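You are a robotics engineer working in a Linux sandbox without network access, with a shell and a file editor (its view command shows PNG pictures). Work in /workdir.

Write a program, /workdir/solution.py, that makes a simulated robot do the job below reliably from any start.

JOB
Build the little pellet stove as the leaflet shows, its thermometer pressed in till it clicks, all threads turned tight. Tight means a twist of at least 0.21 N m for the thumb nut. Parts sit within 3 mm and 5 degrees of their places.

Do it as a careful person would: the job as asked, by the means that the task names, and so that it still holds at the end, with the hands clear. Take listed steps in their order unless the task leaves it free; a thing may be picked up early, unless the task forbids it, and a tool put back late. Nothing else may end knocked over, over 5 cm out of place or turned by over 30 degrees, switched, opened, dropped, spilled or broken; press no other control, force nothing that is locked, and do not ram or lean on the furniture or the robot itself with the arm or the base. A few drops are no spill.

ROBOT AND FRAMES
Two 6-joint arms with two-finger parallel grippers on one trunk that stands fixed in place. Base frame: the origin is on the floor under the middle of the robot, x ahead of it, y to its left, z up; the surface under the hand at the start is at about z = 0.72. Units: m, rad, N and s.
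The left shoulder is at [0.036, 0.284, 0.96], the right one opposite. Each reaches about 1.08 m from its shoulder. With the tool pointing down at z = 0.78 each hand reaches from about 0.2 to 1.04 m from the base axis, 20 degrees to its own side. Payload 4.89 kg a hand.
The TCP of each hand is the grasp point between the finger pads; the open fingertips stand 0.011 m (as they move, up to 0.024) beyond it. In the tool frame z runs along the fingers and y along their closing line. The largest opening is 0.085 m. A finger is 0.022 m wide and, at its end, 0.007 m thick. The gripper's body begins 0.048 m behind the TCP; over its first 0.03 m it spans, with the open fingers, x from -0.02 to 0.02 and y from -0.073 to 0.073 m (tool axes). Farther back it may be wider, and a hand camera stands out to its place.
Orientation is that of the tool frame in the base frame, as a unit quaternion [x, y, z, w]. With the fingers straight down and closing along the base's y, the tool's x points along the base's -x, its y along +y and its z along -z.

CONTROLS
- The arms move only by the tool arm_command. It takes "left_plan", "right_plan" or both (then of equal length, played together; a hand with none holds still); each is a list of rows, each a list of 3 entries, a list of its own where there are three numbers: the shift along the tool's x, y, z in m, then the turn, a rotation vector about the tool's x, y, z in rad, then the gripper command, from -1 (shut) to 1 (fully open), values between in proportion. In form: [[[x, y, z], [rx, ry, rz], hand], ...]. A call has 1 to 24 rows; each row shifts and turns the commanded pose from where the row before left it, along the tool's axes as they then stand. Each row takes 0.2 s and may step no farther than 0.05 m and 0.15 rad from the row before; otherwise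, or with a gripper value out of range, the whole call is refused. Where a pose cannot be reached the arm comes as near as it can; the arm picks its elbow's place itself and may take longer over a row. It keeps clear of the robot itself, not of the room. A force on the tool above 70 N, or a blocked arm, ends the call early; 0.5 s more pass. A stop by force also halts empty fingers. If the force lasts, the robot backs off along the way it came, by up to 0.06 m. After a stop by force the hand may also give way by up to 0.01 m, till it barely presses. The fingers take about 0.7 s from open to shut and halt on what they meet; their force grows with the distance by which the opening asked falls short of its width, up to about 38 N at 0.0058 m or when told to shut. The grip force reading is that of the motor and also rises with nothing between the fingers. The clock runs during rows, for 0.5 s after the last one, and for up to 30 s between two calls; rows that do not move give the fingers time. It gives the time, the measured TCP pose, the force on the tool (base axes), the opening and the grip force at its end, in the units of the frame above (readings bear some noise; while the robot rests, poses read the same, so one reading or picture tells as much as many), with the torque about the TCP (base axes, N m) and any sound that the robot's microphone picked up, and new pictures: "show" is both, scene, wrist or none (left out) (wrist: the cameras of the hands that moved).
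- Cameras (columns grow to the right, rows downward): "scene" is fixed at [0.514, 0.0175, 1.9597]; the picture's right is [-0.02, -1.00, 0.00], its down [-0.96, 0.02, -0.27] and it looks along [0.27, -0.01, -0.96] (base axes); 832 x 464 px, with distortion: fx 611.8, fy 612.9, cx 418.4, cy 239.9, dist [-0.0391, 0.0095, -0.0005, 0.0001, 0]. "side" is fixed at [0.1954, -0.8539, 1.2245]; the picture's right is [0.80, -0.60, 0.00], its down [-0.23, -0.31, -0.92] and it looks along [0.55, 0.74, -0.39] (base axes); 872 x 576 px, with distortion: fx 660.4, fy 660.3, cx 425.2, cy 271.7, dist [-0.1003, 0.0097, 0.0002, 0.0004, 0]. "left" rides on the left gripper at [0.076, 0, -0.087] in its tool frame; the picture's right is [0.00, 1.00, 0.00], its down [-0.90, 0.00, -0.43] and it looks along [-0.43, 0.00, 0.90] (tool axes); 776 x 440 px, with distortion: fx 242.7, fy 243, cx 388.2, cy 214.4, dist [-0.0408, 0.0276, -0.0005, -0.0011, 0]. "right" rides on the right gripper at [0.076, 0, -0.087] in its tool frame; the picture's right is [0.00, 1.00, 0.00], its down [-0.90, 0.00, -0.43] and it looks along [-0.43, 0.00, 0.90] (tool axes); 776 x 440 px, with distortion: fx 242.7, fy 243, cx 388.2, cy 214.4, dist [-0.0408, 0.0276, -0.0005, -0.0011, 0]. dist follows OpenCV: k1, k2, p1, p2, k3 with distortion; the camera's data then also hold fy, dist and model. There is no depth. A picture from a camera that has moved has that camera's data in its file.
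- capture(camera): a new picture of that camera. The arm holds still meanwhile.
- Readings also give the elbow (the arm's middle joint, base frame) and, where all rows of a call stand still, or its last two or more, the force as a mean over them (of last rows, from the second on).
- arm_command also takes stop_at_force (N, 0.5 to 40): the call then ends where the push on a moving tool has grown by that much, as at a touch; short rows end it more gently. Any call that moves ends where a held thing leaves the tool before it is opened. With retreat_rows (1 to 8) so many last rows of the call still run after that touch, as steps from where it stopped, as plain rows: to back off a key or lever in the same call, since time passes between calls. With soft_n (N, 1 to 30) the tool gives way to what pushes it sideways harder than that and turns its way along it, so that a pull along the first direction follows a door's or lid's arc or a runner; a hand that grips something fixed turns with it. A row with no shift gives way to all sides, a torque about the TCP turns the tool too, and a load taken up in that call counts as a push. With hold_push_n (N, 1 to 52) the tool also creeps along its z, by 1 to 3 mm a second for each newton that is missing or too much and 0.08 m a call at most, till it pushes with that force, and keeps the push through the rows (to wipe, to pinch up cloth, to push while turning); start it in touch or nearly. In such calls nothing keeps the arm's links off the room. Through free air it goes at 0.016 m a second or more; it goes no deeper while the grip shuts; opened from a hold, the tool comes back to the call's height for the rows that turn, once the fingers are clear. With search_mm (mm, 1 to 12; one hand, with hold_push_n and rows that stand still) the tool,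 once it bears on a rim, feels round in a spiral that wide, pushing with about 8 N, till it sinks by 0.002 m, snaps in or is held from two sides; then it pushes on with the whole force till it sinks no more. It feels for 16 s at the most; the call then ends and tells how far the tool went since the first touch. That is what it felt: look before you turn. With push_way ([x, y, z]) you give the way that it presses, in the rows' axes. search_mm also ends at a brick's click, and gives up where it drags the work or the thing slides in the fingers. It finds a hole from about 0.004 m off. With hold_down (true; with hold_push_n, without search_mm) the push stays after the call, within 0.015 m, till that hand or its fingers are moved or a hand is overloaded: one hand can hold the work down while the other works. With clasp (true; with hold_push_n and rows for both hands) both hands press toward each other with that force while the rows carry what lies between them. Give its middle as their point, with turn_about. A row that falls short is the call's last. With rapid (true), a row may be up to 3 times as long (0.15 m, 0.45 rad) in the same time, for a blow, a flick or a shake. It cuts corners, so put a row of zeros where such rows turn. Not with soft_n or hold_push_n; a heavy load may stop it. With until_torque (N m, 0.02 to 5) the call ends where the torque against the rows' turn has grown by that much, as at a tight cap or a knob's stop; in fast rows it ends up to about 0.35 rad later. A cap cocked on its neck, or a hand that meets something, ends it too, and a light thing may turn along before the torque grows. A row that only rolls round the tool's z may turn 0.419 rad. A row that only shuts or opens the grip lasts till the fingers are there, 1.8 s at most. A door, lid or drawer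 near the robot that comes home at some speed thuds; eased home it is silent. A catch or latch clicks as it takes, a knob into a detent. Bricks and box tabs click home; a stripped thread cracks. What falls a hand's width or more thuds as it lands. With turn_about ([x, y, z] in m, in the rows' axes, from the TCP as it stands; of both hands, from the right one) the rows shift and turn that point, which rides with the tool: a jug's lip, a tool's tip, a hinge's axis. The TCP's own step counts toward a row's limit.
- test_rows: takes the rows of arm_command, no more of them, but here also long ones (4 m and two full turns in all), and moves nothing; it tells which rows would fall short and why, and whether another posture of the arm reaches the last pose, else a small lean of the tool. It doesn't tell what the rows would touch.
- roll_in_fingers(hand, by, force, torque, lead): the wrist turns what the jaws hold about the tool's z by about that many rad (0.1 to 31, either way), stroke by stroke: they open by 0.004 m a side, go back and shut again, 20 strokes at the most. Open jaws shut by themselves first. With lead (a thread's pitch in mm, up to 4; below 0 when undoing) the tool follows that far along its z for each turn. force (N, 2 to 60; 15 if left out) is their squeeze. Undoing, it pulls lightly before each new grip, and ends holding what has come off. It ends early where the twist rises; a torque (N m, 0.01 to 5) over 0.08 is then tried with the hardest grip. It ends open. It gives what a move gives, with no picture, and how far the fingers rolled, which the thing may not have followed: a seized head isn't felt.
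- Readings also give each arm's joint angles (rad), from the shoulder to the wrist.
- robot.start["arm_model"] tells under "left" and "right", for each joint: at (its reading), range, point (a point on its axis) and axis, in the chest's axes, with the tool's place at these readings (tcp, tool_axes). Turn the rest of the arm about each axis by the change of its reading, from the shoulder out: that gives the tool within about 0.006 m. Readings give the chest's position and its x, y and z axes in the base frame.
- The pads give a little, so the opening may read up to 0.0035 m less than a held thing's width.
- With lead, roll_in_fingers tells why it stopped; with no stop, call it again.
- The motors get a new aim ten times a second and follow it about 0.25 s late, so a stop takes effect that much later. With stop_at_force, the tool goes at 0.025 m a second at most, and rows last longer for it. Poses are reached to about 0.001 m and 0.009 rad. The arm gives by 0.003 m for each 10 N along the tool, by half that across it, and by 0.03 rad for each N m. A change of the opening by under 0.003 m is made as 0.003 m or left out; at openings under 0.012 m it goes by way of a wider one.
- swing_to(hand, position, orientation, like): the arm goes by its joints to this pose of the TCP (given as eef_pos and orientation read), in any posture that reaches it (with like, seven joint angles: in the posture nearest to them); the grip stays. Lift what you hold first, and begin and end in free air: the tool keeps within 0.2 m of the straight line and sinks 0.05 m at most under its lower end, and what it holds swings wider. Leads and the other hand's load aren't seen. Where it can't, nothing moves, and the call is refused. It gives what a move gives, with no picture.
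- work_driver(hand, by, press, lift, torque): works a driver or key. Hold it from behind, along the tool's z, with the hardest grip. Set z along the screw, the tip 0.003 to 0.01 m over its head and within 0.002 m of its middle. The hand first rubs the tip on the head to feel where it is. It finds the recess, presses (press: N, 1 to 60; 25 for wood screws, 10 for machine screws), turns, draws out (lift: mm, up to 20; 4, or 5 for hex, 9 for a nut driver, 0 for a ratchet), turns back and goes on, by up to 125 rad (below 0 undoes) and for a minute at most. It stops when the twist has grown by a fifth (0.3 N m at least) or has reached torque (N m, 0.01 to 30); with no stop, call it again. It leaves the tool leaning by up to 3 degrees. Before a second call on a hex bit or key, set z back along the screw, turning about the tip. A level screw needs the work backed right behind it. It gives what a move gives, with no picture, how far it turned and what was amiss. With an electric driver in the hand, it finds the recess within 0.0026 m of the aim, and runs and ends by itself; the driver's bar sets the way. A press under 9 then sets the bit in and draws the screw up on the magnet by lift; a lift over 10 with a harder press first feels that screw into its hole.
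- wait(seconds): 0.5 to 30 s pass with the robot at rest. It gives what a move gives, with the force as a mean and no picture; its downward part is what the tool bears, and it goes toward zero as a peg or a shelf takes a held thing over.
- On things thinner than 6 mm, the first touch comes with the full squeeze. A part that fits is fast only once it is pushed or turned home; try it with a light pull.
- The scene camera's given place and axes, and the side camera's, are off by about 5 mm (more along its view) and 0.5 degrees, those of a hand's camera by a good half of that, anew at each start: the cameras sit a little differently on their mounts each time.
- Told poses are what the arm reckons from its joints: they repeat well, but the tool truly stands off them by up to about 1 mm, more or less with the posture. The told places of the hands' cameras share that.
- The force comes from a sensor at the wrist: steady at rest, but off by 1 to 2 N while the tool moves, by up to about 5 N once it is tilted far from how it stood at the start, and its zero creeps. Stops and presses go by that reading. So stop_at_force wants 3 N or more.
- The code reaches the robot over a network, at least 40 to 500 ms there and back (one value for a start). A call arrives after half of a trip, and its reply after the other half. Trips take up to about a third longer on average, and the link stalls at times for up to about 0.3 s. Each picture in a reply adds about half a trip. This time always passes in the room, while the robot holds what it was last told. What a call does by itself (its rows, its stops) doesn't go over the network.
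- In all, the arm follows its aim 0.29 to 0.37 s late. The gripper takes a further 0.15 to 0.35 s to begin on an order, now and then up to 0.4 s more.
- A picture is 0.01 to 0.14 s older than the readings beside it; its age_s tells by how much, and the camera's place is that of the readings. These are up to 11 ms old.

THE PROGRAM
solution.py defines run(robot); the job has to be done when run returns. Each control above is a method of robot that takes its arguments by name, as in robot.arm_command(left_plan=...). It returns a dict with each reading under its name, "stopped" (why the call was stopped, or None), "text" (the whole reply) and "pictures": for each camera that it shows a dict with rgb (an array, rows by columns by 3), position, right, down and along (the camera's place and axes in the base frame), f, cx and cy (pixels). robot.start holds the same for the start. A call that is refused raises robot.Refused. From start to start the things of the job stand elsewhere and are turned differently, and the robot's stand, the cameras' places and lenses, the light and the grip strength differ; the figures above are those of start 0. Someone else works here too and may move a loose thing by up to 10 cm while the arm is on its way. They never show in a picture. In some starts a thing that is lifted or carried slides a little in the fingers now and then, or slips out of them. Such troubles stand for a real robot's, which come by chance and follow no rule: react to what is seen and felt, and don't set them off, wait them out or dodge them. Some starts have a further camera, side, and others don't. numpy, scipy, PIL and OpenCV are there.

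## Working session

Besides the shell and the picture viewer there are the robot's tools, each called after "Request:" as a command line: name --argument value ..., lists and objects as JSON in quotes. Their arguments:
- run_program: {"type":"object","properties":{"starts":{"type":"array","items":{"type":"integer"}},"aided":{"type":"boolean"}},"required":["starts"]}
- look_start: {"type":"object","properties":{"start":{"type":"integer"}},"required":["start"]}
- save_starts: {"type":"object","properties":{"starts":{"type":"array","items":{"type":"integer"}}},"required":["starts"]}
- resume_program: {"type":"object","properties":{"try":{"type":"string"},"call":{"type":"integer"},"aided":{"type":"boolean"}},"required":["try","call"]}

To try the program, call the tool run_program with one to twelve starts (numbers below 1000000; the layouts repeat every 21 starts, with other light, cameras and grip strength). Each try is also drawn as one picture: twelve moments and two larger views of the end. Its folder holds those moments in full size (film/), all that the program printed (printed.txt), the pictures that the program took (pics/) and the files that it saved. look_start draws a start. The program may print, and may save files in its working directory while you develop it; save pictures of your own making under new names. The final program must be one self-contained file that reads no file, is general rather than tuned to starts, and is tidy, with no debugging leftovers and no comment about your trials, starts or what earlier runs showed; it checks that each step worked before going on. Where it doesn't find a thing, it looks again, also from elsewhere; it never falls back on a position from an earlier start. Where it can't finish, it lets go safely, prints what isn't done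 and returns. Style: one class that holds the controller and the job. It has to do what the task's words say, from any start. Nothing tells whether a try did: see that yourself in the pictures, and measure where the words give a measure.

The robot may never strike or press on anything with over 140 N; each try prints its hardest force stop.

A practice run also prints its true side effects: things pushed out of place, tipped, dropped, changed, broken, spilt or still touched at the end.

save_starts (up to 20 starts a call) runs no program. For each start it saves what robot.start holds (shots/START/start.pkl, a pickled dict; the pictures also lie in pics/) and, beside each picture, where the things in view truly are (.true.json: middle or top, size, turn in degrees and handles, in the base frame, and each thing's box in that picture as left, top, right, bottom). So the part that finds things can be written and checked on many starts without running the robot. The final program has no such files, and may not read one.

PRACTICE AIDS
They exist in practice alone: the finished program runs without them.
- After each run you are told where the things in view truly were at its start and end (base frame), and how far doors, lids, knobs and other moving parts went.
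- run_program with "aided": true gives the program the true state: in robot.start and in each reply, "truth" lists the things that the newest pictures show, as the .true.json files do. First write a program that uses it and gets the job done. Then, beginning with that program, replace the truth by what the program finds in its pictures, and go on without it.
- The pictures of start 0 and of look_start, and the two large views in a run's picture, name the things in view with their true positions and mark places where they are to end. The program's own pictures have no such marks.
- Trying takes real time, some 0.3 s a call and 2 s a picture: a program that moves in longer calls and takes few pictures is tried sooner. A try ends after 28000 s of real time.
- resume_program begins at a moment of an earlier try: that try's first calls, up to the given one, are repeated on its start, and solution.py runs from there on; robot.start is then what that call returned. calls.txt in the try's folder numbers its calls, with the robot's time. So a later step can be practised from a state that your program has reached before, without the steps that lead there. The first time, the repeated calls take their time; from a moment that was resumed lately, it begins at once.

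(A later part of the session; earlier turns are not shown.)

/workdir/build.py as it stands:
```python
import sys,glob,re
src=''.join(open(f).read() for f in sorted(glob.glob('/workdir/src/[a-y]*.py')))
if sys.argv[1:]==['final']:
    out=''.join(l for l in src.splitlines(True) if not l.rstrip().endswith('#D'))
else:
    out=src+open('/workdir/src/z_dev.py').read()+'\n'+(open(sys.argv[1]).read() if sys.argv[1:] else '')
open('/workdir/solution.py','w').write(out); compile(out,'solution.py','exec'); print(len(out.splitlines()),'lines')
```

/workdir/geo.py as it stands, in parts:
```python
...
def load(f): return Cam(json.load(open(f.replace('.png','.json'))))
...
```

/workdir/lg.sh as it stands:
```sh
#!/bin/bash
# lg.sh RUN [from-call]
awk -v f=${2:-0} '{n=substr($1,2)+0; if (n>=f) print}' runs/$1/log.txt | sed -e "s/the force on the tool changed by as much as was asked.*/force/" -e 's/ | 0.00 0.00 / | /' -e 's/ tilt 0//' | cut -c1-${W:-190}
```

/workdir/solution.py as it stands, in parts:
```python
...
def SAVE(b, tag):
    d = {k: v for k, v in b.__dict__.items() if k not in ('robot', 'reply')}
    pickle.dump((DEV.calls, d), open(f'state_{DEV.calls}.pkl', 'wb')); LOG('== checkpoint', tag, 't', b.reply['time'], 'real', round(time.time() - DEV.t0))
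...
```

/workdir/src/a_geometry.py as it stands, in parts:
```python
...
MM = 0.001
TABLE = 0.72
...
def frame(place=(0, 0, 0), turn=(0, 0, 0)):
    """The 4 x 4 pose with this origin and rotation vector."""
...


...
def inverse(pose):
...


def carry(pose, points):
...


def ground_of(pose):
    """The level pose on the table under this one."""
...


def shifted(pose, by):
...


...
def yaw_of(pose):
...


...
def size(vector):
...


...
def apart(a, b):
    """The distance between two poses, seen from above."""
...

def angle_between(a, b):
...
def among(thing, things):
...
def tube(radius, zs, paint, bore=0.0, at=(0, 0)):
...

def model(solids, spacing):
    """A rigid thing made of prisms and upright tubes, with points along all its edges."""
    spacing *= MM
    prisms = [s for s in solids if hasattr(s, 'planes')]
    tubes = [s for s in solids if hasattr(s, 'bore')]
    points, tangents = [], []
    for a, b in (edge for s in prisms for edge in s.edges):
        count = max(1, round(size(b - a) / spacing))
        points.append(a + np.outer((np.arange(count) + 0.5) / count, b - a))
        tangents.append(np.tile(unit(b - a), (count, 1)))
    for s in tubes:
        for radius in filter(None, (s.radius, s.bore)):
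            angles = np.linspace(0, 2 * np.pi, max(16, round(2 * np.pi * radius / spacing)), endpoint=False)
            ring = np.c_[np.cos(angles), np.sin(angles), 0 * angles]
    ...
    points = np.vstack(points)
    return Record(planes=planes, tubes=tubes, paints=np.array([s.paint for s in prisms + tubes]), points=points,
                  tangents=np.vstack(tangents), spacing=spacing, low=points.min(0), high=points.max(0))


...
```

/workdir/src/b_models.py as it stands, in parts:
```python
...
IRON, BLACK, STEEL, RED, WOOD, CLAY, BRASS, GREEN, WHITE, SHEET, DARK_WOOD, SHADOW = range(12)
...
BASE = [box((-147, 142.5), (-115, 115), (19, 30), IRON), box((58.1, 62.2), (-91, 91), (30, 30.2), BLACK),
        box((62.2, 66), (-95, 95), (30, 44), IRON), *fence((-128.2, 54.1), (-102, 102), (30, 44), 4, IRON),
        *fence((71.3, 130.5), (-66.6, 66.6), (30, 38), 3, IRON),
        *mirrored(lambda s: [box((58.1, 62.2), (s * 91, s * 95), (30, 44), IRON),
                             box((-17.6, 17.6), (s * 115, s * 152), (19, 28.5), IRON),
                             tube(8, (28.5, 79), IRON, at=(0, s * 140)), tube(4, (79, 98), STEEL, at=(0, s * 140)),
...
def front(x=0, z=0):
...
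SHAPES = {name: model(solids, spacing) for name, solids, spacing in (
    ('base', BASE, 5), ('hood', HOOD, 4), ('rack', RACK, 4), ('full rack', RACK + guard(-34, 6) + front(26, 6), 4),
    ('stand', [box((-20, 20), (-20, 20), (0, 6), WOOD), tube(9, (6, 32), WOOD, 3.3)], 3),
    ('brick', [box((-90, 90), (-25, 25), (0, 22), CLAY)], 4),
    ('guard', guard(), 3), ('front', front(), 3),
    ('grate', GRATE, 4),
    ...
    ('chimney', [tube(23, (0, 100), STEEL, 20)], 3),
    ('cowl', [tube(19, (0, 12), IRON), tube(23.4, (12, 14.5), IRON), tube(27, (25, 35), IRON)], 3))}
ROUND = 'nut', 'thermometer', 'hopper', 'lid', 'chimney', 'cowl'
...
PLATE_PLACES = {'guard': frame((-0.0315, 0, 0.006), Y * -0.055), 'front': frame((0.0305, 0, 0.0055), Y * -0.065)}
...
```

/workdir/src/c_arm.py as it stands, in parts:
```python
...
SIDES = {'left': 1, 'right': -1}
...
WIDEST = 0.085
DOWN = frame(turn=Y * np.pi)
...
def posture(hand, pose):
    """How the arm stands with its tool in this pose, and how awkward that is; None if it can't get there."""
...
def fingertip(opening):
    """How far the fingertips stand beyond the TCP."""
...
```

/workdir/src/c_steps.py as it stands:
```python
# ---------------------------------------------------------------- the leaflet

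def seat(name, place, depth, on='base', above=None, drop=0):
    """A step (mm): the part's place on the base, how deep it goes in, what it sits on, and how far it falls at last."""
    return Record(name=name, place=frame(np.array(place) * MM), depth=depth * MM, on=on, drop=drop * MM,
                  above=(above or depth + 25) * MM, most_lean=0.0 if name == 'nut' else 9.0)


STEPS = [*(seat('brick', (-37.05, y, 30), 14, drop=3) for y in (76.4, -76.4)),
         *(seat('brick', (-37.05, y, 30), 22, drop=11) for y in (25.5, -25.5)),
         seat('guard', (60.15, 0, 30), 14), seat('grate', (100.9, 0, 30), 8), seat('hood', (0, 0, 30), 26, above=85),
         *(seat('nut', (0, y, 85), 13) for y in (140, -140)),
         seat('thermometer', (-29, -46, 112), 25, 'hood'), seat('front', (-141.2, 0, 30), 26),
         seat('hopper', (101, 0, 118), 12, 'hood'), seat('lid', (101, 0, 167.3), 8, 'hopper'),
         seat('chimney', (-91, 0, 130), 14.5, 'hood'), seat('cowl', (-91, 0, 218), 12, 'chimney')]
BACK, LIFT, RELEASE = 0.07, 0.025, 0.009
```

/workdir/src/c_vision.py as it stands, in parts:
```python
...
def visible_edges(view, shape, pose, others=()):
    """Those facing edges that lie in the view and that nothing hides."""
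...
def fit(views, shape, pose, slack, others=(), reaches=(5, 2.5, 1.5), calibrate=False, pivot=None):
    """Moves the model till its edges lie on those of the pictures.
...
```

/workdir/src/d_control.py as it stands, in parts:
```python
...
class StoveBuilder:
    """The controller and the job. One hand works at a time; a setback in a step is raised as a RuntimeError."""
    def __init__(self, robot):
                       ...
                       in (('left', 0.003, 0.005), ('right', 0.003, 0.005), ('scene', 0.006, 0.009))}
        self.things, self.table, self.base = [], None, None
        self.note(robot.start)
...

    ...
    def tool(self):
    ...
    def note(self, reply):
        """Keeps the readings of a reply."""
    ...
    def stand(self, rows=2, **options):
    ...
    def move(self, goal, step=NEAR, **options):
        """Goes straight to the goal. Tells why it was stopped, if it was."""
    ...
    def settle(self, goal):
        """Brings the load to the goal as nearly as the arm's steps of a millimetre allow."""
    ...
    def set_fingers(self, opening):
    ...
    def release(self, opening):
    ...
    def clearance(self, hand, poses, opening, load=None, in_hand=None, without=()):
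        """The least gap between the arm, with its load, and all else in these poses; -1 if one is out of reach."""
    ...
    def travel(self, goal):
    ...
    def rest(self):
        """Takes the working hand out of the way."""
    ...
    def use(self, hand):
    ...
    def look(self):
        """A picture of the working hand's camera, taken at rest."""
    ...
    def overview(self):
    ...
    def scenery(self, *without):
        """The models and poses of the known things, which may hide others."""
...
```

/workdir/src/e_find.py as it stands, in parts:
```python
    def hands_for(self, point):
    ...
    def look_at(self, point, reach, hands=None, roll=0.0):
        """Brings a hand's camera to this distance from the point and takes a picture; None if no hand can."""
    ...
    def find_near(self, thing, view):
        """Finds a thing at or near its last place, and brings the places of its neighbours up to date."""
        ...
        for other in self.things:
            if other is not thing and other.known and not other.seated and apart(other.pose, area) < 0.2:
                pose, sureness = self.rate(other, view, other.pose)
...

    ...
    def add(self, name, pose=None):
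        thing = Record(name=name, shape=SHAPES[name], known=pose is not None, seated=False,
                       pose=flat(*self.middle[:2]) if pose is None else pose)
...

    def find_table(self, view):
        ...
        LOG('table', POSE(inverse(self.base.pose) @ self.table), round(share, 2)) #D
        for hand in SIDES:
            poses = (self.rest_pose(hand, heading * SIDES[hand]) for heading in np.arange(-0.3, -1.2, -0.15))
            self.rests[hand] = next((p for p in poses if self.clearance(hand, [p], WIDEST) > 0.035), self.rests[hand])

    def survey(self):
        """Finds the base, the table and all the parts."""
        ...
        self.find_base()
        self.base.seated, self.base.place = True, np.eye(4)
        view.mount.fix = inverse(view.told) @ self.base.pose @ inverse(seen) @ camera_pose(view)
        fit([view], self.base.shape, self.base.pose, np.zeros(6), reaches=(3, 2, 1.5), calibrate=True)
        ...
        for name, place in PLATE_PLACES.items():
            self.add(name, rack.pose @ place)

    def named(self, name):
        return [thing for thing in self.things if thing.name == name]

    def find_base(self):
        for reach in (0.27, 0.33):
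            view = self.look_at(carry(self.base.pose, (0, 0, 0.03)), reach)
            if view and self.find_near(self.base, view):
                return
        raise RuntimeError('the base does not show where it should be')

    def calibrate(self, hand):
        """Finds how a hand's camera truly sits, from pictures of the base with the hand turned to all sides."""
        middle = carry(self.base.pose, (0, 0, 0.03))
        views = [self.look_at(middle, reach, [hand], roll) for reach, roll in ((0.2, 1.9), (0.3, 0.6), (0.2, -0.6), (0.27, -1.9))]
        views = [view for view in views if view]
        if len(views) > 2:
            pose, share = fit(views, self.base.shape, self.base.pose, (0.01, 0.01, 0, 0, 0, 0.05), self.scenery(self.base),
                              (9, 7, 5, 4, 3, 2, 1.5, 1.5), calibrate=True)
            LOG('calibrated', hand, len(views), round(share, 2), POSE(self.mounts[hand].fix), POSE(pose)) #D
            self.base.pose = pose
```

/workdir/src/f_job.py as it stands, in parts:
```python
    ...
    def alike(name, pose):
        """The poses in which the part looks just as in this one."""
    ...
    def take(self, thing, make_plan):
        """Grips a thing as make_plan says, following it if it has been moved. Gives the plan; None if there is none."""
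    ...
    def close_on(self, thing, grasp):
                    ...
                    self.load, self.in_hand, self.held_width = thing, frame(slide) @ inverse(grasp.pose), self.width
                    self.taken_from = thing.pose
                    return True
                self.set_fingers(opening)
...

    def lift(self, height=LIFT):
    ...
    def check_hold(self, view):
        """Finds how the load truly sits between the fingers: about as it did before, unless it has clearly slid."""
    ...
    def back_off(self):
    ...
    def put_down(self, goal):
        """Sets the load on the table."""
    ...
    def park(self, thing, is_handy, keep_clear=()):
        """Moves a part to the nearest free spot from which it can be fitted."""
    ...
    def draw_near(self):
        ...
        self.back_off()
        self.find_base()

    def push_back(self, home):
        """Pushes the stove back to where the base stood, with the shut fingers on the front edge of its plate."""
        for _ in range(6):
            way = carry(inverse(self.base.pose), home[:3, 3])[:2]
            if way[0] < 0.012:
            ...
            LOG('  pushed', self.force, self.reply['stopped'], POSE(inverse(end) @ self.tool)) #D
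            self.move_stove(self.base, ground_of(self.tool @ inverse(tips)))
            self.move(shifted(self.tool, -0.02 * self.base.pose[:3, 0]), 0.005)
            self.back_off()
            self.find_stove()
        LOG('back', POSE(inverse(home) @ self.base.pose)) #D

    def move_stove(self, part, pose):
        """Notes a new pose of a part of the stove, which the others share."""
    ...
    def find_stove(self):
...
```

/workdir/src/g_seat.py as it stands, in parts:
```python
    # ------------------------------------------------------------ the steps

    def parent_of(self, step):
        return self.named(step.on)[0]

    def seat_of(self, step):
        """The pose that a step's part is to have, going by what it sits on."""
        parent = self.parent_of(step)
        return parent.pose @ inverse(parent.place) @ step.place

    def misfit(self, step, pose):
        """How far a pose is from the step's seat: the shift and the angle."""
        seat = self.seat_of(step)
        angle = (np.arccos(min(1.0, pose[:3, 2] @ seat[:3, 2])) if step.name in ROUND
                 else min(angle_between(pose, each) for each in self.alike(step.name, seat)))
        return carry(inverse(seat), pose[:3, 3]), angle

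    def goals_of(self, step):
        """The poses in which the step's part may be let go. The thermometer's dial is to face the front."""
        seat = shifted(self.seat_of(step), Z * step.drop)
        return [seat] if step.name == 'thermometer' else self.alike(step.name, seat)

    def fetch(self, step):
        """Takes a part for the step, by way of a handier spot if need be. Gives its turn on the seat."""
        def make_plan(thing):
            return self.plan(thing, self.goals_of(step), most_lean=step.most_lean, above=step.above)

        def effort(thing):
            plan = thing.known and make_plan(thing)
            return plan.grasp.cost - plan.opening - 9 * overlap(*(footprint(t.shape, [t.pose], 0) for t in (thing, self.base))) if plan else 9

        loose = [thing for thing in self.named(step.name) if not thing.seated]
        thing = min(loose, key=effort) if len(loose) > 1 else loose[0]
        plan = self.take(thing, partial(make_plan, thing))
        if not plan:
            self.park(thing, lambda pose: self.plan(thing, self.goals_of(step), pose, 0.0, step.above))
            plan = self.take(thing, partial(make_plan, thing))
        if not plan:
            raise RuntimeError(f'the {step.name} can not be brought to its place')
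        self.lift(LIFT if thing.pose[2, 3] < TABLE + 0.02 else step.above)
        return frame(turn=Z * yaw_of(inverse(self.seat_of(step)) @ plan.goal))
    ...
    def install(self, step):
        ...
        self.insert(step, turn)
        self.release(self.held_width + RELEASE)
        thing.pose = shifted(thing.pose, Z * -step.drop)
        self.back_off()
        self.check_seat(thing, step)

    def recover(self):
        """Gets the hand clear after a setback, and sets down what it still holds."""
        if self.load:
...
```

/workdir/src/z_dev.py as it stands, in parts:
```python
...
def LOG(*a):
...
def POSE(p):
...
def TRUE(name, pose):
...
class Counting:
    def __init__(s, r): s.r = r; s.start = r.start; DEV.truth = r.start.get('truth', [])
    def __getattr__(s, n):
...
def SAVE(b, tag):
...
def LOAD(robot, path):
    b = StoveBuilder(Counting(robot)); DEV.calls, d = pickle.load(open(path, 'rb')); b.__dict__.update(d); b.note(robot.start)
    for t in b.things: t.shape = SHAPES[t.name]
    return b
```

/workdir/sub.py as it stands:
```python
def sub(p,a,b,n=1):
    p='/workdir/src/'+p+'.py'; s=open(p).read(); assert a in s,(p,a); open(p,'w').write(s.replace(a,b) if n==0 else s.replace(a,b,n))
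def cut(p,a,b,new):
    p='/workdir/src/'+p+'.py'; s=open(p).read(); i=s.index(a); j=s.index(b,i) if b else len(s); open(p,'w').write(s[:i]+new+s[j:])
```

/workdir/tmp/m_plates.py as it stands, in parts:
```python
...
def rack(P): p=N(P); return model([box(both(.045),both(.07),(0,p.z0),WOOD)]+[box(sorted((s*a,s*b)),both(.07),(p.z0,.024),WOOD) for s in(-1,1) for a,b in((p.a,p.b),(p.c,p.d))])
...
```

View /workdir/tmp/a.png

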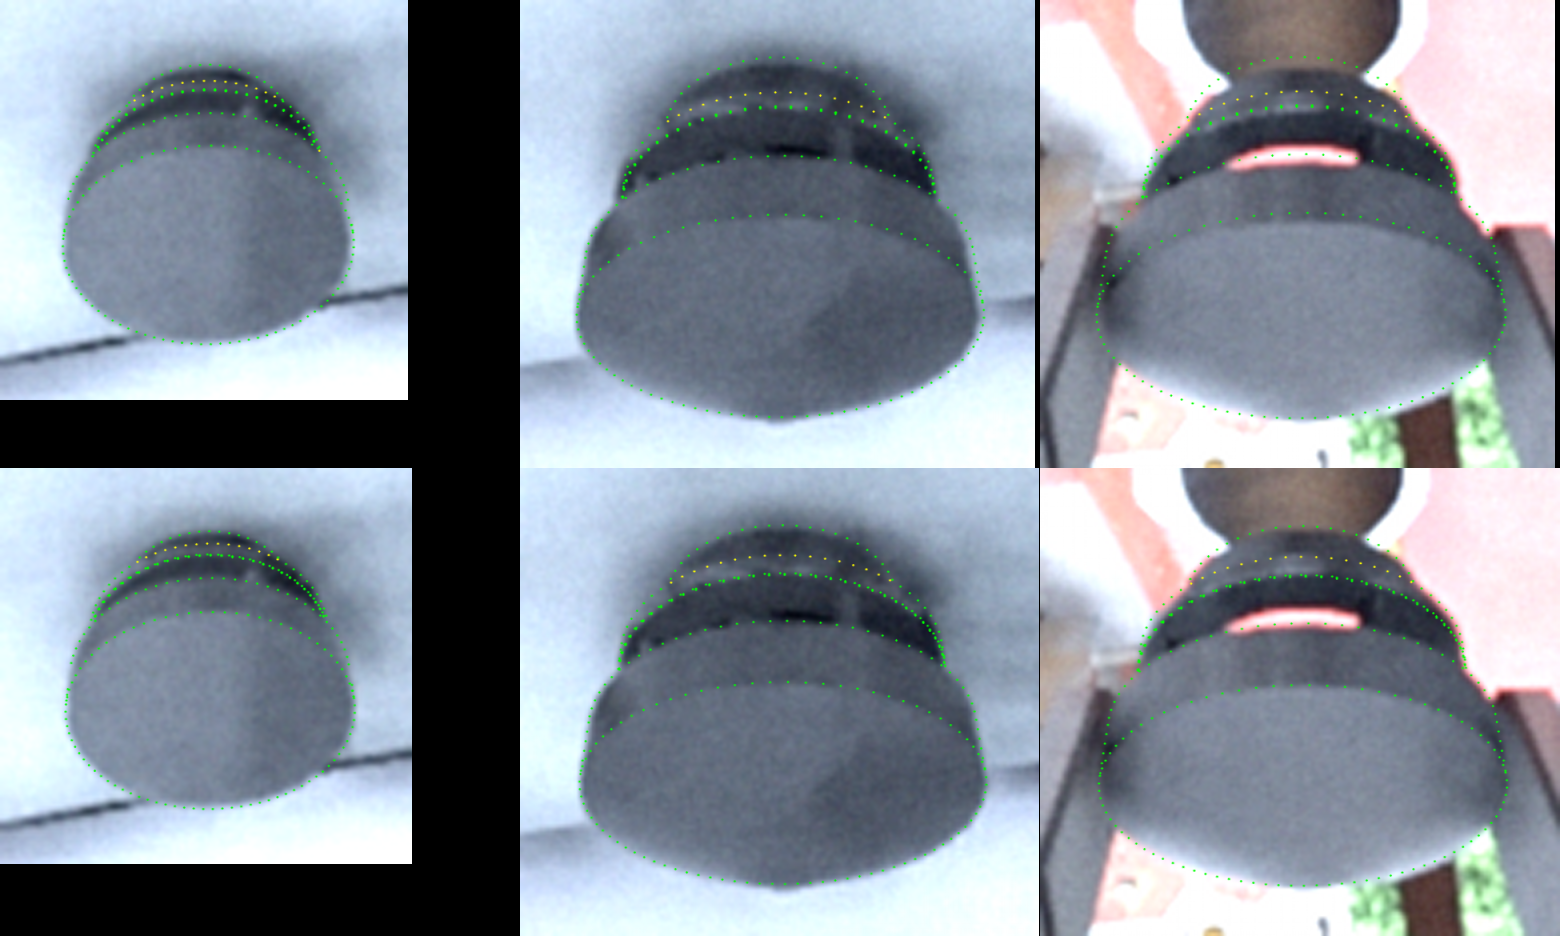

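```bash
cd /workdir; cp -r src tmp/src_v1; ./py - <<'E'
from sub import *
sub('b_models',"""[tube(19, (0, 12), IRON), tube(23.4, (12, 14.5), IRON), tube(27, (25, 35), IRON)], 3))}""",
"""[tube(18.4, (0, 11.7), IRON), tube(24, (11.7, 14.7), IRON), tube(23.9, (14.7, 14.9), BLACK),
              tube(27, (25.1, 34), IRON)], 3))}""")
sub('a_geometry','''def model(solids, spacing):''','''def moved(solid, by):
    """The solid shifted by a vector (m)."""
    if hasattr(solid, 'bore'):
        return Record(radius=solid.radius, bore=solid.bore, zs=solid.zs + by[2], at=solid.at + by[:2], paint=solid.paint)
    normals = solid.planes[:, :3]
    return Record(planes=np.c_[normals, solid.planes[:, 3] + normals @ by], edges=solid.edges + by, paint=solid.paint)


def model(solids, spacing):''')
sub('a_geometry',"""    return Record(planes=planes, tubes=tubes, paints=np.array([s.paint for s in prisms + tubes]), points=points,
                  tangents=np.vstack(tangents), spacing=spacing, low=points.min(0), high=points.max(0))""",
"""    return Record(solids=solids, planes=planes, tubes=tubes, paints=np.array([s.paint for s in prisms + tubes]),
                  points=points, tangents=np.vstack(tangents), spacing=spacing, low=points.min(0), high=points.max(0))""")
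open('src/c_steps.py','w').write('''# ---------------------------------------------------------------- the leaflet

def seat(name, place, depth, on='base', above=None, drop=0, catch=0, push=10):
    """A step of the leaflet, in mm and N.

    The part has its place on the base and goes in so deep into what it sits on. It is let go short of its place where
    the fingers have no room (drop), or where it meets a thread or a clip (catch). It takes this push at most.
    """
    return Record(name=name, place=frame(np.array(place) * MM), depth=depth * MM, on=on, drop=drop * MM, push=push,
                  short=(drop + catch) * MM, above=(above or depth + 25) * MM, most_lean=0.0 if name == 'nut' else 9.0)


STEPS = [*(seat('brick', (-37.05, y, 30), 14, drop=3) for y in (76.4, -76.4)),
         *(seat('brick', (-37.05, y, 30), 22, drop=11) for y in (25.5, -25.5)),
         seat('guard', (60.15, 0, 30), 14), seat('grate', (100.9, 0, 30), 8), seat('hood', (0, 0, 30), 26, above=85),
         *(seat('nut', (0, y, 85), 13, catch=7.5) for y in (140, -140)),
         seat('thermometer', (-29, -46, 114.5), 22.5, 'hood', catch=7.5, push=18), seat('front', (-141.2, 0, 30), 26),
         seat('hopper', (101, 0, 118), 12, 'hood'), seat('lid', (101, 0, 167.3), 8, 'hopper'),
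         seat('chimney', (-91, 0, 130), 14.5, 'hood', push=25), seat('cowl', (-91, 0, 218), 12, 'chimney')]
PLACES = {'base': np.eye(4), **{step.name: step.place for step in STEPS}}
NUT_TORQUE, NUT_PITCH = 0.3, 1.25
BACK, LIFT, RELEASE = 0.07, 0.025, 0.009

''')
sub('d_control',"self.things, self.table, self.base = [], None, None","self.things, self.done, self.table, self.base = [], [], None, None")
sub('e_find',"if other is not thing and other.known and not other.seated and apart(other.pose, area) < 0.2:","if not among(other, (thing, self.base)) and other.known and apart(other.pose, area) < 0.2:")
sub('e_find',"known=pose is not None, seated=False,","known=pose is not None,")
sub('e_find',"""        for hand in SIDES:
            self.use(hand)
            self.rest()
        view = self.overview()
        self.base =""","""        self.things = []
        for hand in SIDES:
            self.use(hand)
            self.rest()
        view = self.overview()
        self.base =""")
sub('e_find',"        self.base.seated, self.base.place = True, np.eye(4)\n","")
sub('e_find',"""            self.add(name, rack.pose @ place)
""","""            self.add(name, rack.pose @ place)
        self.calibrate()
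        self.home = self.base.pose
""")
cut('e_find',"    def find_base(self):",None,'''    def find_base(self):
        for reach in (0.27, 0.33, 0.39):
            view = self.look_at(carry(self.base.pose, Z * self.base.shape.high[2] / 2), reach)
            if view and self.find_near(self.base, view):
                return
        raise RuntimeError('the base does not show where it should be')

    def calibrate(self):
        """Finds how the hands' cameras truly sit, from pictures of the base with each hand turned to all sides."""
        base = self.base
        for hand in self.hands_for(base.pose[:3, 3])[::-1]:
            views = [self.look_at(carry(base.pose, Z * 0.03), reach, [hand], roll)
                     for reach, roll in ((0.2, 1.9), (0.3, 0.6), (0.2, -0.6), (0.27, -1.9))]
            views = [view for view in views if view]
            if len(views) > 2:
                before = self.mounts[hand].fix
                pose, share = fit(views, base.shape, base.pose, (0.01, 0.01, 0, 0, 0, 0.05), self.scenery(base),
                                  (14, 10, 6, 3, 2, 1.5, 1.5), calibrate=True)
                LOG('calibrated', hand, len(views), round(share, 2), POSE(self.mounts[hand].fix), POSE(pose)) #D
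                if share < 0.4:
                    self.mounts[hand].fix = before
                    raise RuntimeError('the pictures of the base do not agree')
                base.pose = pose

''')
sub('f_job',"""        self.back_off()
        self.find_base()

    def push_back(self, home):""","""        self.back_off()
        self.find_base()
        self.calibrate()

    def push_back(self):""")
sub('f_job',"way = carry(inverse(self.base.pose), home[:3, 3])[:2]","way = carry(inverse(self.base.pose), self.home[:3, 3])[:2]")
sub('f_job',"self.move_stove(self.base, ground_of(self.tool @ inverse(tips)))","self.base.pose = ground_of(self.tool @ inverse(tips))")
cut('f_job',"            self.find_stove()\n",None,'''            self.find_base()
        LOG('back', POSE(inverse(self.home) @ self.base.pose)) #D
        if apart(self.base.pose, self.home) > 0.04:
            raise RuntimeError('the stove is not back in its place')

''')
sub('f_job',"""                    self.taken_from = thing.pose
""","""                    if thing.pose[2, 3] < TABLE + 0.01:
                        thing.spot = thing.pose
""")
open('src/g_seat.py','w').write('''    # ------------------------------------------------------------ the steps

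    def seat_of(self, step):
        return self.base.pose @ step.place

    def misfit(self, step, pose):
        """How far a pose is from the step's seat: the shift and the angle."""
        seat = self.seat_of(step)
        angle = (np.arccos(min(1.0, pose[:3, 2] @ seat[:3, 2])) if step.name in ROUND
                 else min(angle_between(pose, each) for each in self.alike(step.name, seat)))
        return carry(inverse(seat), pose[:3, 3]), angle

    def goals_of(self, step):
        """The poses in which the step's part may be let go. The thermometer's dial is to face the front."""
        seat = shifted(self.seat_of(step), Z * step.drop)
        return [seat] if step.name == 'thermometer' else self.alike(step.name, seat)

    def fetch(self, step):
        """Takes a part for the step, by way of a handier spot if need be. Gives its turn on the seat."""
        def make_plan(thing):
            return self.plan(thing, self.goals_of(step), most_lean=step.most_lean, above=step.above)

        def effort(thing):
            if not thing.known or thing.pose[2, 3] > TABLE + 0.02:
                return -9
            plan = make_plan(thing)
            return plan.grasp.cost - plan.opening if plan else 9

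        loose = self.named(step.name)
        thing = min(loose, key=effort) if len(loose) > 1 else loose[0]
        plan = self.take(thing, partial(make_plan, thing))
        if not plan:
            self.park(thing, lambda pose: self.plan(thing, self.goals_of(step), pose, 0.0, step.above))
            plan = self.take(thing, partial(make_plan, thing))
        if not plan:
            raise RuntimeError(f'the {step.name} can not be brought to its place')
        self.lift(LIFT if thing.pose[2, 3] < TABLE + 0.02 else step.above)
        return frame(turn=Z * yaw_of(inverse(self.seat_of(step)) @ plan.goal))

    def check_stove(self, step, view):
        """Brings the stove's pose up to date by what the step's part sits on. Tells whether that shows where it should."""
        shape, pose = SHAPES[step.on], self.base.pose @ PLACES[step.on]
        others = self.scenery(self.base) + [(SHAPES[s.name], self.seat_of(s)) for s in self.done if s.name != step.on]
        if visible_edges(view, shape, pose, others).part < 0.1:
            return True
        found, share = fit([view], shape, pose, (0.001, 0.001, 0, 0, 0, 0.005 * (step.on not in ROUND)), others)
        LOG('  parent', step.on, round(share, 2), POSE(inverse(pose) @ found)) #D
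        if share > 0.3:
            self.base.pose = found @ inverse(PLACES[step.on])
        return share > 0.3

    def height_over(self, step):
        return self.misfit(step, self.load.pose)[0][2]

    def lower(self, step, force):
        """Lowers the load till it is in place or bears with this force."""
        beyond = -step.drop if step.drop else 0.003 + 0.0003 * force - step.short
        self.move(shifted(self.tool, -Z * (self.height_over(step) + beyond)), 0.0015, stop_at_force=force)
        LOG('  lowered', 'F', self.force, 'M', self.reply[f'{self.hand}_moment'], self.misfit(step, self.load.pose)[0] * 1e3) #D

    def push_down(self, force, **options):
        self.stand(hold_push_n=force, push_way=(-Z @ self.tool[:3, :3]).tolist(), **options)

    def approach(self, step, turn):
        """Carries the load over its seat, following the stove if it has been moved."""
        for _ in range(3):
            seat = self.seat_of(step)
            self.travel(seat @ frame(Z * step.above) @ turn @ inverse(self.in_hand))
            view = self.look()
            self.check_hold(view)
            if not self.check_stove(step, view) and not self.find_near(self.base, view):
                break
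            if apart(seat, self.seat_of(step)) < 0.005:
                return
        raise RuntimeError('the stove does not show where it should be')

    def insert(self, step, turn):
        """Brings the load to its seat by sight and into it by feel."""
        for _ in range(3):
            self.move(self.seat_of(step) @ frame(Z * (step.depth + 0.008)) @ turn @ inverse(self.in_hand), 0.005, stop_at_force=6)
            view = self.look()
            self.check_hold(view)
            self.check_stove(step, view)
            self.settle(self.seat_of(step) @ frame(Z * (step.depth + 0.004)) @ turn)
            for force in (4, step.push):
                self.lower(step, force)
                if abs(self.height_over(step) - step.depth) < 0.003:
                    self.push_down(step.push, search_mm=3)
                    LOG('  searched', 'F', self.force, self.misfit(step, self.load.pose)[0] * 1e3) #D
                if self.height_over(step) < step.short + 0.002:
                    break
            self.check_hold(self.look())
            shift, angle = self.misfit(step, self.load.pose)
            LOG('  before release', shift * 1e3, round(np.degrees(angle), 1)) #D
            if size(shift[:2]) < 0.004 and shift[2] < step.short + 0.003 and angle < 0.06:
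                return
            self.move(shifted(self.tool, Z * (step.depth + 0.008 - shift[2])), 0.003)
        raise RuntimeError(f'the {step.name} does not go into its place')

    def screw_down(self, step):
        """Turns the nut down its stud till it is tight."""
        nut, self.load = self.load, None
        for _ in range(5):
            self.note(self.robot.roll_in_fingers(hand=self.hand, by=31, force=15, torque=NUT_TORQUE, lead=NUT_PITCH))
            nut.pose = self.tool @ self.in_hand
            LOG('  rolled', self.reply['fingers rolled'], self.misfit(step, nut.pose)[0] * 1e3) #D
            height = self.misfit(step, nut.pose)[0][2]
            if 'rose to the torque' in str(self.reply['stopped']) or height < -0.004:
                break
        self.release(self.held_width + RELEASE)
        self.back_off()
        if 'rose to the torque' not in str(self.reply['stopped']) and abs(height) > 0.004:
            raise RuntimeError('the nut does not come tight on the hood')
        nut.pose = self.seat_of(step)

    def click_home(self, step, thermometer):
        """Presses the thermometer in with the shut fingertips, ever harder, till it clicks."""
        dial = carry(self.seat_of(step), Z * thermometer.shape.high[2])
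        tips = [(hand, frame(dial + Z * 0.025, Z * heading) @ frame(turn=Y * lean) @ DOWN @ frame(Z * -fingertip(0.0)))
                for lean in (0, 0.15, 0.3) for hand in self.hands_for(dial) for heading in np.arange(12) * np.pi / 6]
        hand, pose = next(((hand, pose) for hand, pose in tips if (arm := posture(hand, pose)) and arm.strain < 0.12
                           and self.clearance(hand, [pose], 0.0) > 0.01), (None, None))
        if hand is None:
            raise RuntimeError('no hand gets over the thermometer')
        self.use(hand)
        self.set_fingers(0.0)
        self.travel(pose)
        self.move(shifted(pose, Z * -0.025), 0.0015, stop_at_force=4)
        clicked = False
        for force in (15, 25, 35, 44, 52):
            self.push_down(force, rows=8)
            height = carry(self.tool, Z * fingertip(0.0))[2] - dial[2]
            LOG('  pressed', force, round(height * 1e3, 1), self.force, [l for l in self.reply['text'].splitlines() if 'heard' in l]) #D
            clicked = any(sound in self.reply['text'] for sound in ('snap', 'click')) or height < 0.001
            if clicked:
                break
        self.move(shifted(self.tool, Z * 0.03), 0.005)
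        self.back_off()
        self.set_fingers(WIDEST)
        if not clicked:
            raise RuntimeError('the thermometer does not click home')
        thermometer.pose = self.seat_of(step)

    def check_seat(self, thing, step):
        """Looks whether the part sits in its place, in doubt from a second side. If so, it counts as part of the stove."""
        views = [self.look()]
        self.check_stove(step, views[0])
        seat, others, turns = self.seat_of(step), self.scenery(thing), step.name not in ROUND
        start = min(self.alike(step.name, seat), key=partial(angle_between, thing.pose))
        sway = 0.04 if step.name in PLATE_PLACES else 0.002
        for roll in (1.5, -1.5, None):
            _, in_place = fit(views, thing.shape, start, (0.0007, 0.0007, 0.0003, 0.002, sway, 0.005 * turns), others, (4, 2, 1.5))
            pose, share = fit(views, thing.shape, start, (0.004, 0.004, 0.005, 0.08, 0.08, 0.04 * turns), others, (14, 8, 4, 2.5, 1.5))
            shift, angle = self.misfit(step, pose)
            LOG('  seat', step.name, round(in_place, 2), round(share, 2), shift * 1e3, round(np.degrees(angle), 1), TRUE(step.name, pose)) #D
            if in_place > max(0.35, share - 0.12) or (share > 0.4 and size(shift) < 0.0025 and angle < 0.07):
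                self.things = [t for t in self.things if t is not thing]
                self.done.append(step)
                self.base.shape = model(self.base.shape.solids + [moved(s, step.place[:3, 3]) for s in thing.shape.solids], 5)
                return
            if roll:
                views += filter(None, [self.look_at(carry(seat, Z * thing.shape.high[2]), 0.2, roll=roll)])
        thing.pose, thing.known = pose, share > 0.4
        raise RuntimeError(f'the {step.name} does not sit right')

    def install(self, step):
        turn = self.fetch(step)
        thing = self.load
        self.approach(step, turn)
        self.insert(step, turn)
        if step.name == 'nut':
            self.screw_down(step)
        else:
            self.release(self.held_width + RELEASE)
            thing.pose = shifted(thing.pose, Z * -step.drop)
            self.back_off()
        if step.name == 'thermometer':
            self.click_home(step, thing)
        self.check_seat(thing, step)

    # ------------------------------------------------------------ the whole job

    def recover(self):
        """Gets the hand clear after a setback, and sets down what it still holds."""
        if self.load is self.base:
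            self.release(self.held_width + 0.02)
            self.back_off()
        elif self.load:
            self.lift()
            self.put_down(ground_of(self.load.spot))
        else:
            self.set_fingers(max(self.width, self.opening[self.hand]))

    def persist(self, action, *arguments):
        """Tries an action up to five times, and gets clear after each setback."""
        for attempts_left in range(4, -1, -1):
            try:
                if attempts_left < 4:
                    self.recover()
                return action(*arguments)
            except (RuntimeError, self.robot.Refused) as setback:
                LOG('SETBACK', setback); SAVE(self, 'setback') #D
                if not attempts_left:
                    raise
                print(f'{setback}; trying again')

    def work(self):
        try:
            if self.home is None: #D
                self.persist(self.survey); SAVE(self, 'survey') #D
            if not self.done: #D
                self.persist(self.draw_near); SAVE(self, 'near') #D
            for step in STEPS[len(self.done):]:
                self.persist(self.install, step)
                SAVE(self, f'step {len(self.done) - 1} {step.name}') #D
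            self.persist(self.push_back)
            print('The stove is built.')
        except (RuntimeError, self.robot.Refused) as failure:
            left = [step.name for step in STEPS[len(self.done):]] or ['pushing the stove back']
            print(f'Stopped because {failure}. Not done: {", ".join(left)}.')
        for action in (self.recover, self.rest):
            try:
                action()
            except (RuntimeError, self.robot.Refused) as failure:
                print(f'While getting clear: {failure}.')


def run(robot):
    StoveBuilder(robot).work()
''')
sub('d_control',"self.things, self.done, self.table, self.base = [], [], None, None","self.things, self.done = [], []\n        self.table = self.base = self.home = None")
sub('g_seat',"""        self.release(self.held_width + RELEASE)
        self.back_off()
        if 'rose to the torque' not in str(self.reply['stopped']) and abs(height) > 0.004:""","""        self.release(self.held_width + RELEASE)
        self.back_off()
        if not tight or abs(height) > 0.004:""")
sub('g_seat',"""            height = self.misfit(step, nut.pose)[0][2]
            if 'rose to the torque' in str(self.reply['stopped']) or height < -0.004:""","""            height, tight = self.misfit(step, nut.pose)[0][2], 'rose to the torque' in self.reply['text']
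            if tight or height < -0.004:""")
sub('z_dev',"""    for t in b.things: t.shape = SHAPES[t.name]
""","""    for t in b.things: t.shape = SHAPES[t.name]
    b.done = STEPS[:len(b.done)]
    if b.base: b.base.shape = model(BASE + [moved(s, st.place[:3, 3]) for st in b.done for s in SHAPES[st.name].solids], 5)
""")
sub('z_dev',"def __init__(s, r): s.r = r;","def __init__(s, r): s.r = r; s.Refused = r.Refused;")
E
cat > tmp/z1.py <<'E'
def run(robot):
    StoveBuilder(Counting(robot)).work()
E
python3 build.py tmp/z1.py; W=260 ./lg.sh 018_start38 | grep -B1 -A1 roll_in
```

```text
1613 lines
[198] == checkpoint nut on t 509.4 real 436
[199]    * roll_in_fingers {'hand': 'left', 'by': 31, 'force': 15, 'torque': 0.3, 'lead': 1.25} None ['fingers rolled: 18.5', 'strokes: 7']
[201]    * roll_in_fingers {'hand': 'left', 'by': 31, 'force': 15, 'torque': 0.3, 'lead': 1.25} None ['fingers rolled: 15.708', 'strokes: 6']
[203]    * roll_in_fingers {'hand': 'left', 'by': 31, 'force': 15, 'torque': 0.3, 'lead': 1.25} the twist at the wrist rose to the torque asked for ['fingers rolled: 3.473', 'strokes: 4', 'stopped: the twist at the wrist rose to the torque asked for']
[204] == checkpoint rolled t 682.6 real 656
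```

```bash
cd /workdir; ./py - <<'E'
from sub import *
sub('g_seat',"""            if self.home is None: #D
                self.persist(self.survey); SAVE(self, 'survey') #D
            if not self.done: #D
                self.persist(self.draw_near); SAVE(self, 'near') #D
""","""            self.persist(self.survey)
            SAVE(self, 'survey') #D
            self.persist(self.draw_near)
            SAVE(self, 'near') #D
""")
sub('z_dev',"""    b.done = STEPS""","""    if b.home is not None: b.survey = lambda: None
    if b.done: b.draw_near = lambda: None
    b.done = STEPS""")
sub('z_dev',"if k not in ('robot', 'reply')}","if k not in ('robot', 'reply', 'survey', 'draw_near')}")
E
python3 build.py tmp/z1.py; python3 -m pyflakes solution.py 2>&1 | head
```

```text
1615 lines
python3.13: No module named pyflakes
```

Request:
run_program --starts '[80,84,86,91]' --aided true

```text
start 80: the program ran to its end; ended at 1055 s after 329 calls; force stops 0; side effects: none; picture: runs/022_start80/film.png
truly, at the start (base frame, m): fire brick middle [0.696, -0.161, 0.731], turned -94.0 degrees; fire brick middle [0.452, -0.28, 0.731], turned 26.0 degrees; fire brick middle [0.681, -0.275, 0.731], turned -94.0 degrees; fire brick middle [0.677, -0.372, 0.731], turned -90.0 degrees; flame guard middle [0.834, -0.203, 0.752], turned -96.0 degrees; stove front middle [0.886, -0.208, 0.775], turned -96.0 degrees; fire grate middle [0.635, -0.46, 0.738], turned 161.0 degrees; stove hood middle [0.935, 0.448, 0.786], turned 73.0 degrees; chimney pipe middle [0.433, 0.326, 0.77], turned -80.0 degrees; rain cowl middle [0.633, 0.619, 0.742], turned -41.0 degrees; pellet hopper middle [0.405, 0.225, 0.748], turned -67.0 degrees; hopper lid middle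 [0.542, 0.394, 0.734], turned -158.0 degrees; thumb nut middle [0.557, 0.211, 0.727], turned 2.0 degrees; thumb nut middle [0.726, 0.574, 0.727], turned -80.0 degrees; stove thermometer middle [0.529, 0.511, 0.738], turned 134.0 degrees; thermometer block middle [0.607, 0.25, 0.736], turned -90.0 degrees
truly, at the end (base frame, m): fire brick middle [0.698, 0.055, 0.761], turned -90.0 degrees; fire brick middle [0.697, 0.004, 0.761], turned 90.0 degrees; fire brick middle [0.699, 0.156, 0.761], turned -90.0 degrees; fire brick middle [0.699, 0.105, 0.761], turned -90.0 degrees; flame guard middle [0.794, 0.08, 0.783], turned 90.0 degrees; stove front middle [0.883, -0.208, 0.775], turned -96.0 degrees; fire grate middle [0.836, 0.08, 0.768], turned -90.0 degrees; stove hood middle [0.739, 0.079, 0.817], turned -90.0 degrees; chimney pipe middle [0.433, 0.326, 0.77], turned -80.0 degrees; rain cowl middle [0.633, 0.619, 0.742], turned -41.0 degrees; pellet hopper middle [0.405, 0.225, 0.748], turned -67.0 degrees; hopper lid middle [0.542, 0.394, 0.734], turned -158.0 degrees; thumb nut middle [0.735, 0.22, 0.812], turned -38.0 degrees; thumb nut middle [0.735, -0.06, 0.814], turned -49.0 degrees; stove thermometer middle [0.529, 0.511, 0.738], turned 134.0 degrees
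the nut slipped out of the fingers; trying again
the nut slipped out of the fingers; trying again
the nut does not come tight on the hood; trying again
the nut is nowhere to be seen; trying again
Stopped because the nut is nowhere to be seen. Not done: nut, thermometer, front, hopper, lid, chimney, cowl.

start 84: the program ran to its end; ended at 1356 s after 403 calls; force stops 0; side effects: ov base was pushed out of place; ov door is still touched; picture: runs/022_start84/film.png
truly, at the start (base frame, m): fire brick middle [0.817, -0.173, 0.731], turned -90.0 degrees; fire brick middle [0.819, -0.257, 0.731], turned -96.0 degrees; fire brick middle [0.817, -0.333, 0.731], turned -90.0 degrees; fire brick middle [0.775, -0.4, 0.731], turned -91.0 degrees; flame guard middle [0.965, -0.328, 0.752], turned -98.0 degrees; stove front middle [1.017, -0.336, 0.775], turned -98.0 degrees; fire grate middle [0.871, -0.491, 0.738], turned 14.0 degrees; stove hood middle [1.024, 0.36, 0.786], turned -91.0 degrees; chimney pipe middle [0.774, 0.281, 0.77], turned -75.0 degrees; rain cowl middle [0.687, 0.485, 0.742], turned -160.0 degrees; pellet hopper middle [0.639, 0.254, 0.748], turned -155.0 degrees; hopper lid middle [0.595, 0.08, 0.734], turned -39.0 degrees; thumb nut middle [0.691, -0.022, 0.727], turned 91.0 degrees; thumb nut middle [0.817, 0.477, 0.727], turned -96.0 degrees; stove thermometer middle [0.603, 0.377, 0.738], turned 145.0 degrees; thermometer block middle [0.757, 0.2, 0.736], turned -90.0 degrees
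truly, at the end (base frame, m): fire brick middle [0.692, 0.09, 0.761], turned -89.0 degrees; fire brick middle [0.693, -0.064, 0.761], turned -89.0 degrees; fire brick middle [0.693, -0.012, 0.761], turned -89.0 degrees; fire brick middle [0.693, 0.039, 0.761], turned -90.0 degrees; flame guard middle [0.788, 0.014, 0.776], turned -89.0 degrees; stove front middle [0.339, -0.334, 1.03], turned -98.0 degrees; fire grate middle [0.83, 0.015, 0.768], turned 90.0 degrees; stove hood middle [0.734, 0.015, 0.816], turned -89.0 degrees; chimney pipe middle [0.774, 0.281, 0.77], turned -75.0 degrees; rain cowl middle [0.687, 0.485, 0.742], turned -160.0 degrees; pellet hopper middle [0.639, 0.254, 0.748], turned -155.0 degrees; hopper lid middle [0.558, 0.212, 0.734], turned -39.0 degrees; thumb nut middle [0.728, 0.154, 0.812], turned 78.0 degrees; thumb nut middle [0.731, -0.126, 0.812], turned 151.0 degrees; stove thermometer middle [0.703, -0.032, 0.852], turned -88.0 degrees
there is no clear way; trying again
there is no clear way; trying again
there is no clear way; trying again
the stove does not show where it should be; trying again
a pose is out of reach; trying again
a pose is out of reach; trying again
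a pose is out of reach; trying again
Stopped because a pose is out of reach. Not done: front, hopper, lid, chimney, cowl.
While getting clear: a pose is out of reach.

start 86: the program ran to its end; ended at 221 s after 71 calls; force stops 0; side effects: none; picture: runs/022_start86/film.png
truly, at the start (base frame, m): fire brick middle [0.638, 0.029, 0.731], turned 1.0 degrees; fire brick middle [0.691, -0.143, 0.731], turned -79.0 degrees; fire brick middle [0.596, -0.303, 0.731], turned -158.0 degrees; fire brick middle [0.765, -0.355, 0.731], turned -99.0 degrees; flame guard middle [0.915, -0.276, 0.752], turned -99.0 degrees; stove front middle [0.967, -0.284, 0.775], turned -99.0 degrees; fire grate middle [0.751, -0.505, 0.738], turned -111.0 degrees; stove hood middle [1.03, 0.426, 0.786], turned 1.0 degrees; chimney pipe middle [0.566, 0.344, 0.77], turned 148.0 degrees; rain cowl middle [0.52, 0.493, 0.742], turned 73.0 degrees; pellet hopper middle [0.613, 0.474, 0.748], turned -7.0 degrees; hopper lid middle [0.725, 0.33, 0.734], turned 155.0 degrees; thumb nut middle [0.81, 0.33, 0.727], turned 71.0 degrees; thumb nut middle [0.737, 0.405, 0.727], turned -136.0 degrees; stove thermometer middle [0.712, 0.563, 0.738], turned 60.0 degrees; thermometer block middle [0.707, 0.25, 0.736], turned -90.0 degrees
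truly, at the end (base frame, m): fire brick middle [0.638, 0.029, 0.731], turned 1.0 degrees; fire brick middle [0.612, -0.146, 0.731], turned -109.0 degrees; fire brick middle [0.596, -0.303, 0.731], turned -158.0 degrees; fire brick middle [0.765, -0.355, 0.731], turned -99.0 degrees; flame guard middle [0.915, -0.276, 0.752], turned -99.0 degrees; stove front middle [0.967, -0.284, 0.775], turned -99.0 degrees; fire grate middle [0.751, -0.505, 0.738], turned -111.0 degrees; stove hood middle [1.03, 0.426, 0.786], turned 1.0 degrees; chimney pipe middle [0.566, 0.344, 0.77], turned 148.0 degrees; rain cowl middle [0.52, 0.493, 0.742], turned 73.0 degrees; pellet hopper middle [0.613, 0.474, 0.748], turned -7.0 degrees; hopper lid middle [0.725, 0.33, 0.734], turned 155.0 degrees; thumb nut middle [0.81, 0.33, 0.727], turned 71.0 degrees; thumb nut middle [0.737, 0.405, 0.727], turned -136.0 degrees; stove thermometer middle [0.712, 0.563, 0.738], turned 60.0 degrees
the pictures of the base do not agree; trying again
the brick is out of reach; trying again
the brick is out of reach; trying again
the brick is out of reach; trying again
the brick is out of reach; trying again
Stopped because the brick is out of reach. Not done: brick, brick, brick, brick, guard, grate, hood, nut, nut, thermometer, front, hopper, lid, chimney, cowl.

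start 91: the program ran to its end; ended at 1472 s after 464 calls; force stops 0; side effects: ov base was pushed out of place; picture: runs/022_start91/film.png
truly, at the start (base frame, m): fire brick middle [0.767, -0.223, 0.731], turned -90.0 degrees; fire brick middle [0.735, -0.302, 0.731], turned 87.0 degrees; fire brick middle [0.767, -0.393, 0.731], turned -92.0 degrees; fire brick middle [0.792, -0.464, 0.731], turned -88.0 degrees; flame guard middle [0.91, -0.282, 0.752], turned -108.0 degrees; stove front middle [0.96, -0.298, 0.775], turned -108.0 degrees; fire grate middle [0.711, -0.563, 0.738], turned -156.0 degrees; stove hood middle [1.023, 0.37, 0.786], turned -80.0 degrees; chimney pipe middle [0.743, 0.251, 0.77], turned 67.0 degrees; rain cowl middle [0.636, 0.419, 0.742], turned 60.0 degrees; pellet hopper middle [0.596, -0.025, 0.748], turned -5.0 degrees; hopper lid middle [0.58, 0.201, 0.734], turned 178.0 degrees; thumb nut middle [0.609, -0.154, 0.727], turned -3.0 degrees; thumb nut middle [0.607, 0.292, 0.727], turned -119.0 degrees; stove thermometer middle [0.636, 0.085, 0.738], turned 163.0 degrees; thermometer block middle [0.707, 0.15, 0.736], turned -90.0 degrees
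truly, at the end (base frame, m): fire brick middle [0.716, 0.035, 0.761], turned -88.0 degrees; fire brick middle [0.72, -0.117, 0.761], turned 92.0 degrees; fire brick middle [0.717, -0.015, 0.761], turned -89.0 degrees; fire brick middle [0.719, -0.066, 0.761], turned -89.0 degrees; flame guard middle [0.813, -0.038, 0.776], turned -88.0 degrees; stove front middle [0.957, -0.296, 0.775], turned -107.0 degrees; fire grate middle [0.855, -0.037, 0.768], turned -88.0 degrees; stove hood middle [0.758, -0.041, 0.816], turned -88.0 degrees; chimney pipe middle [0.743, 0.251, 0.77], turned 67.0 degrees; rain cowl middle [0.636, 0.419, 0.742], turned 60.0 degrees; pellet hopper middle [0.507, -0.017, 0.748], turned -4.0 degrees; hopper lid middle [0.58, 0.201, 0.734], turned 178.0 degrees; thumb nut middle [0.751, 0.1, 0.812], turned -38.0 degrees; thumb nut middle [0.759, -0.18, 0.812], turned -163.0 degrees; stove thermometer middle [0.585, 0.035, 0.738], turned -50.0 degrees
the thermometer is nowhere to be seen; trying again
the thermometer is nowhere to be seen; trying again
the thermometer is nowhere to be seen; trying again
the thermometer is nowhere to be seen; trying again
Stopped because the thermometer is nowhere to be seen. Not done: thermometer, front, hopper, lid, chimney, cowl.
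```

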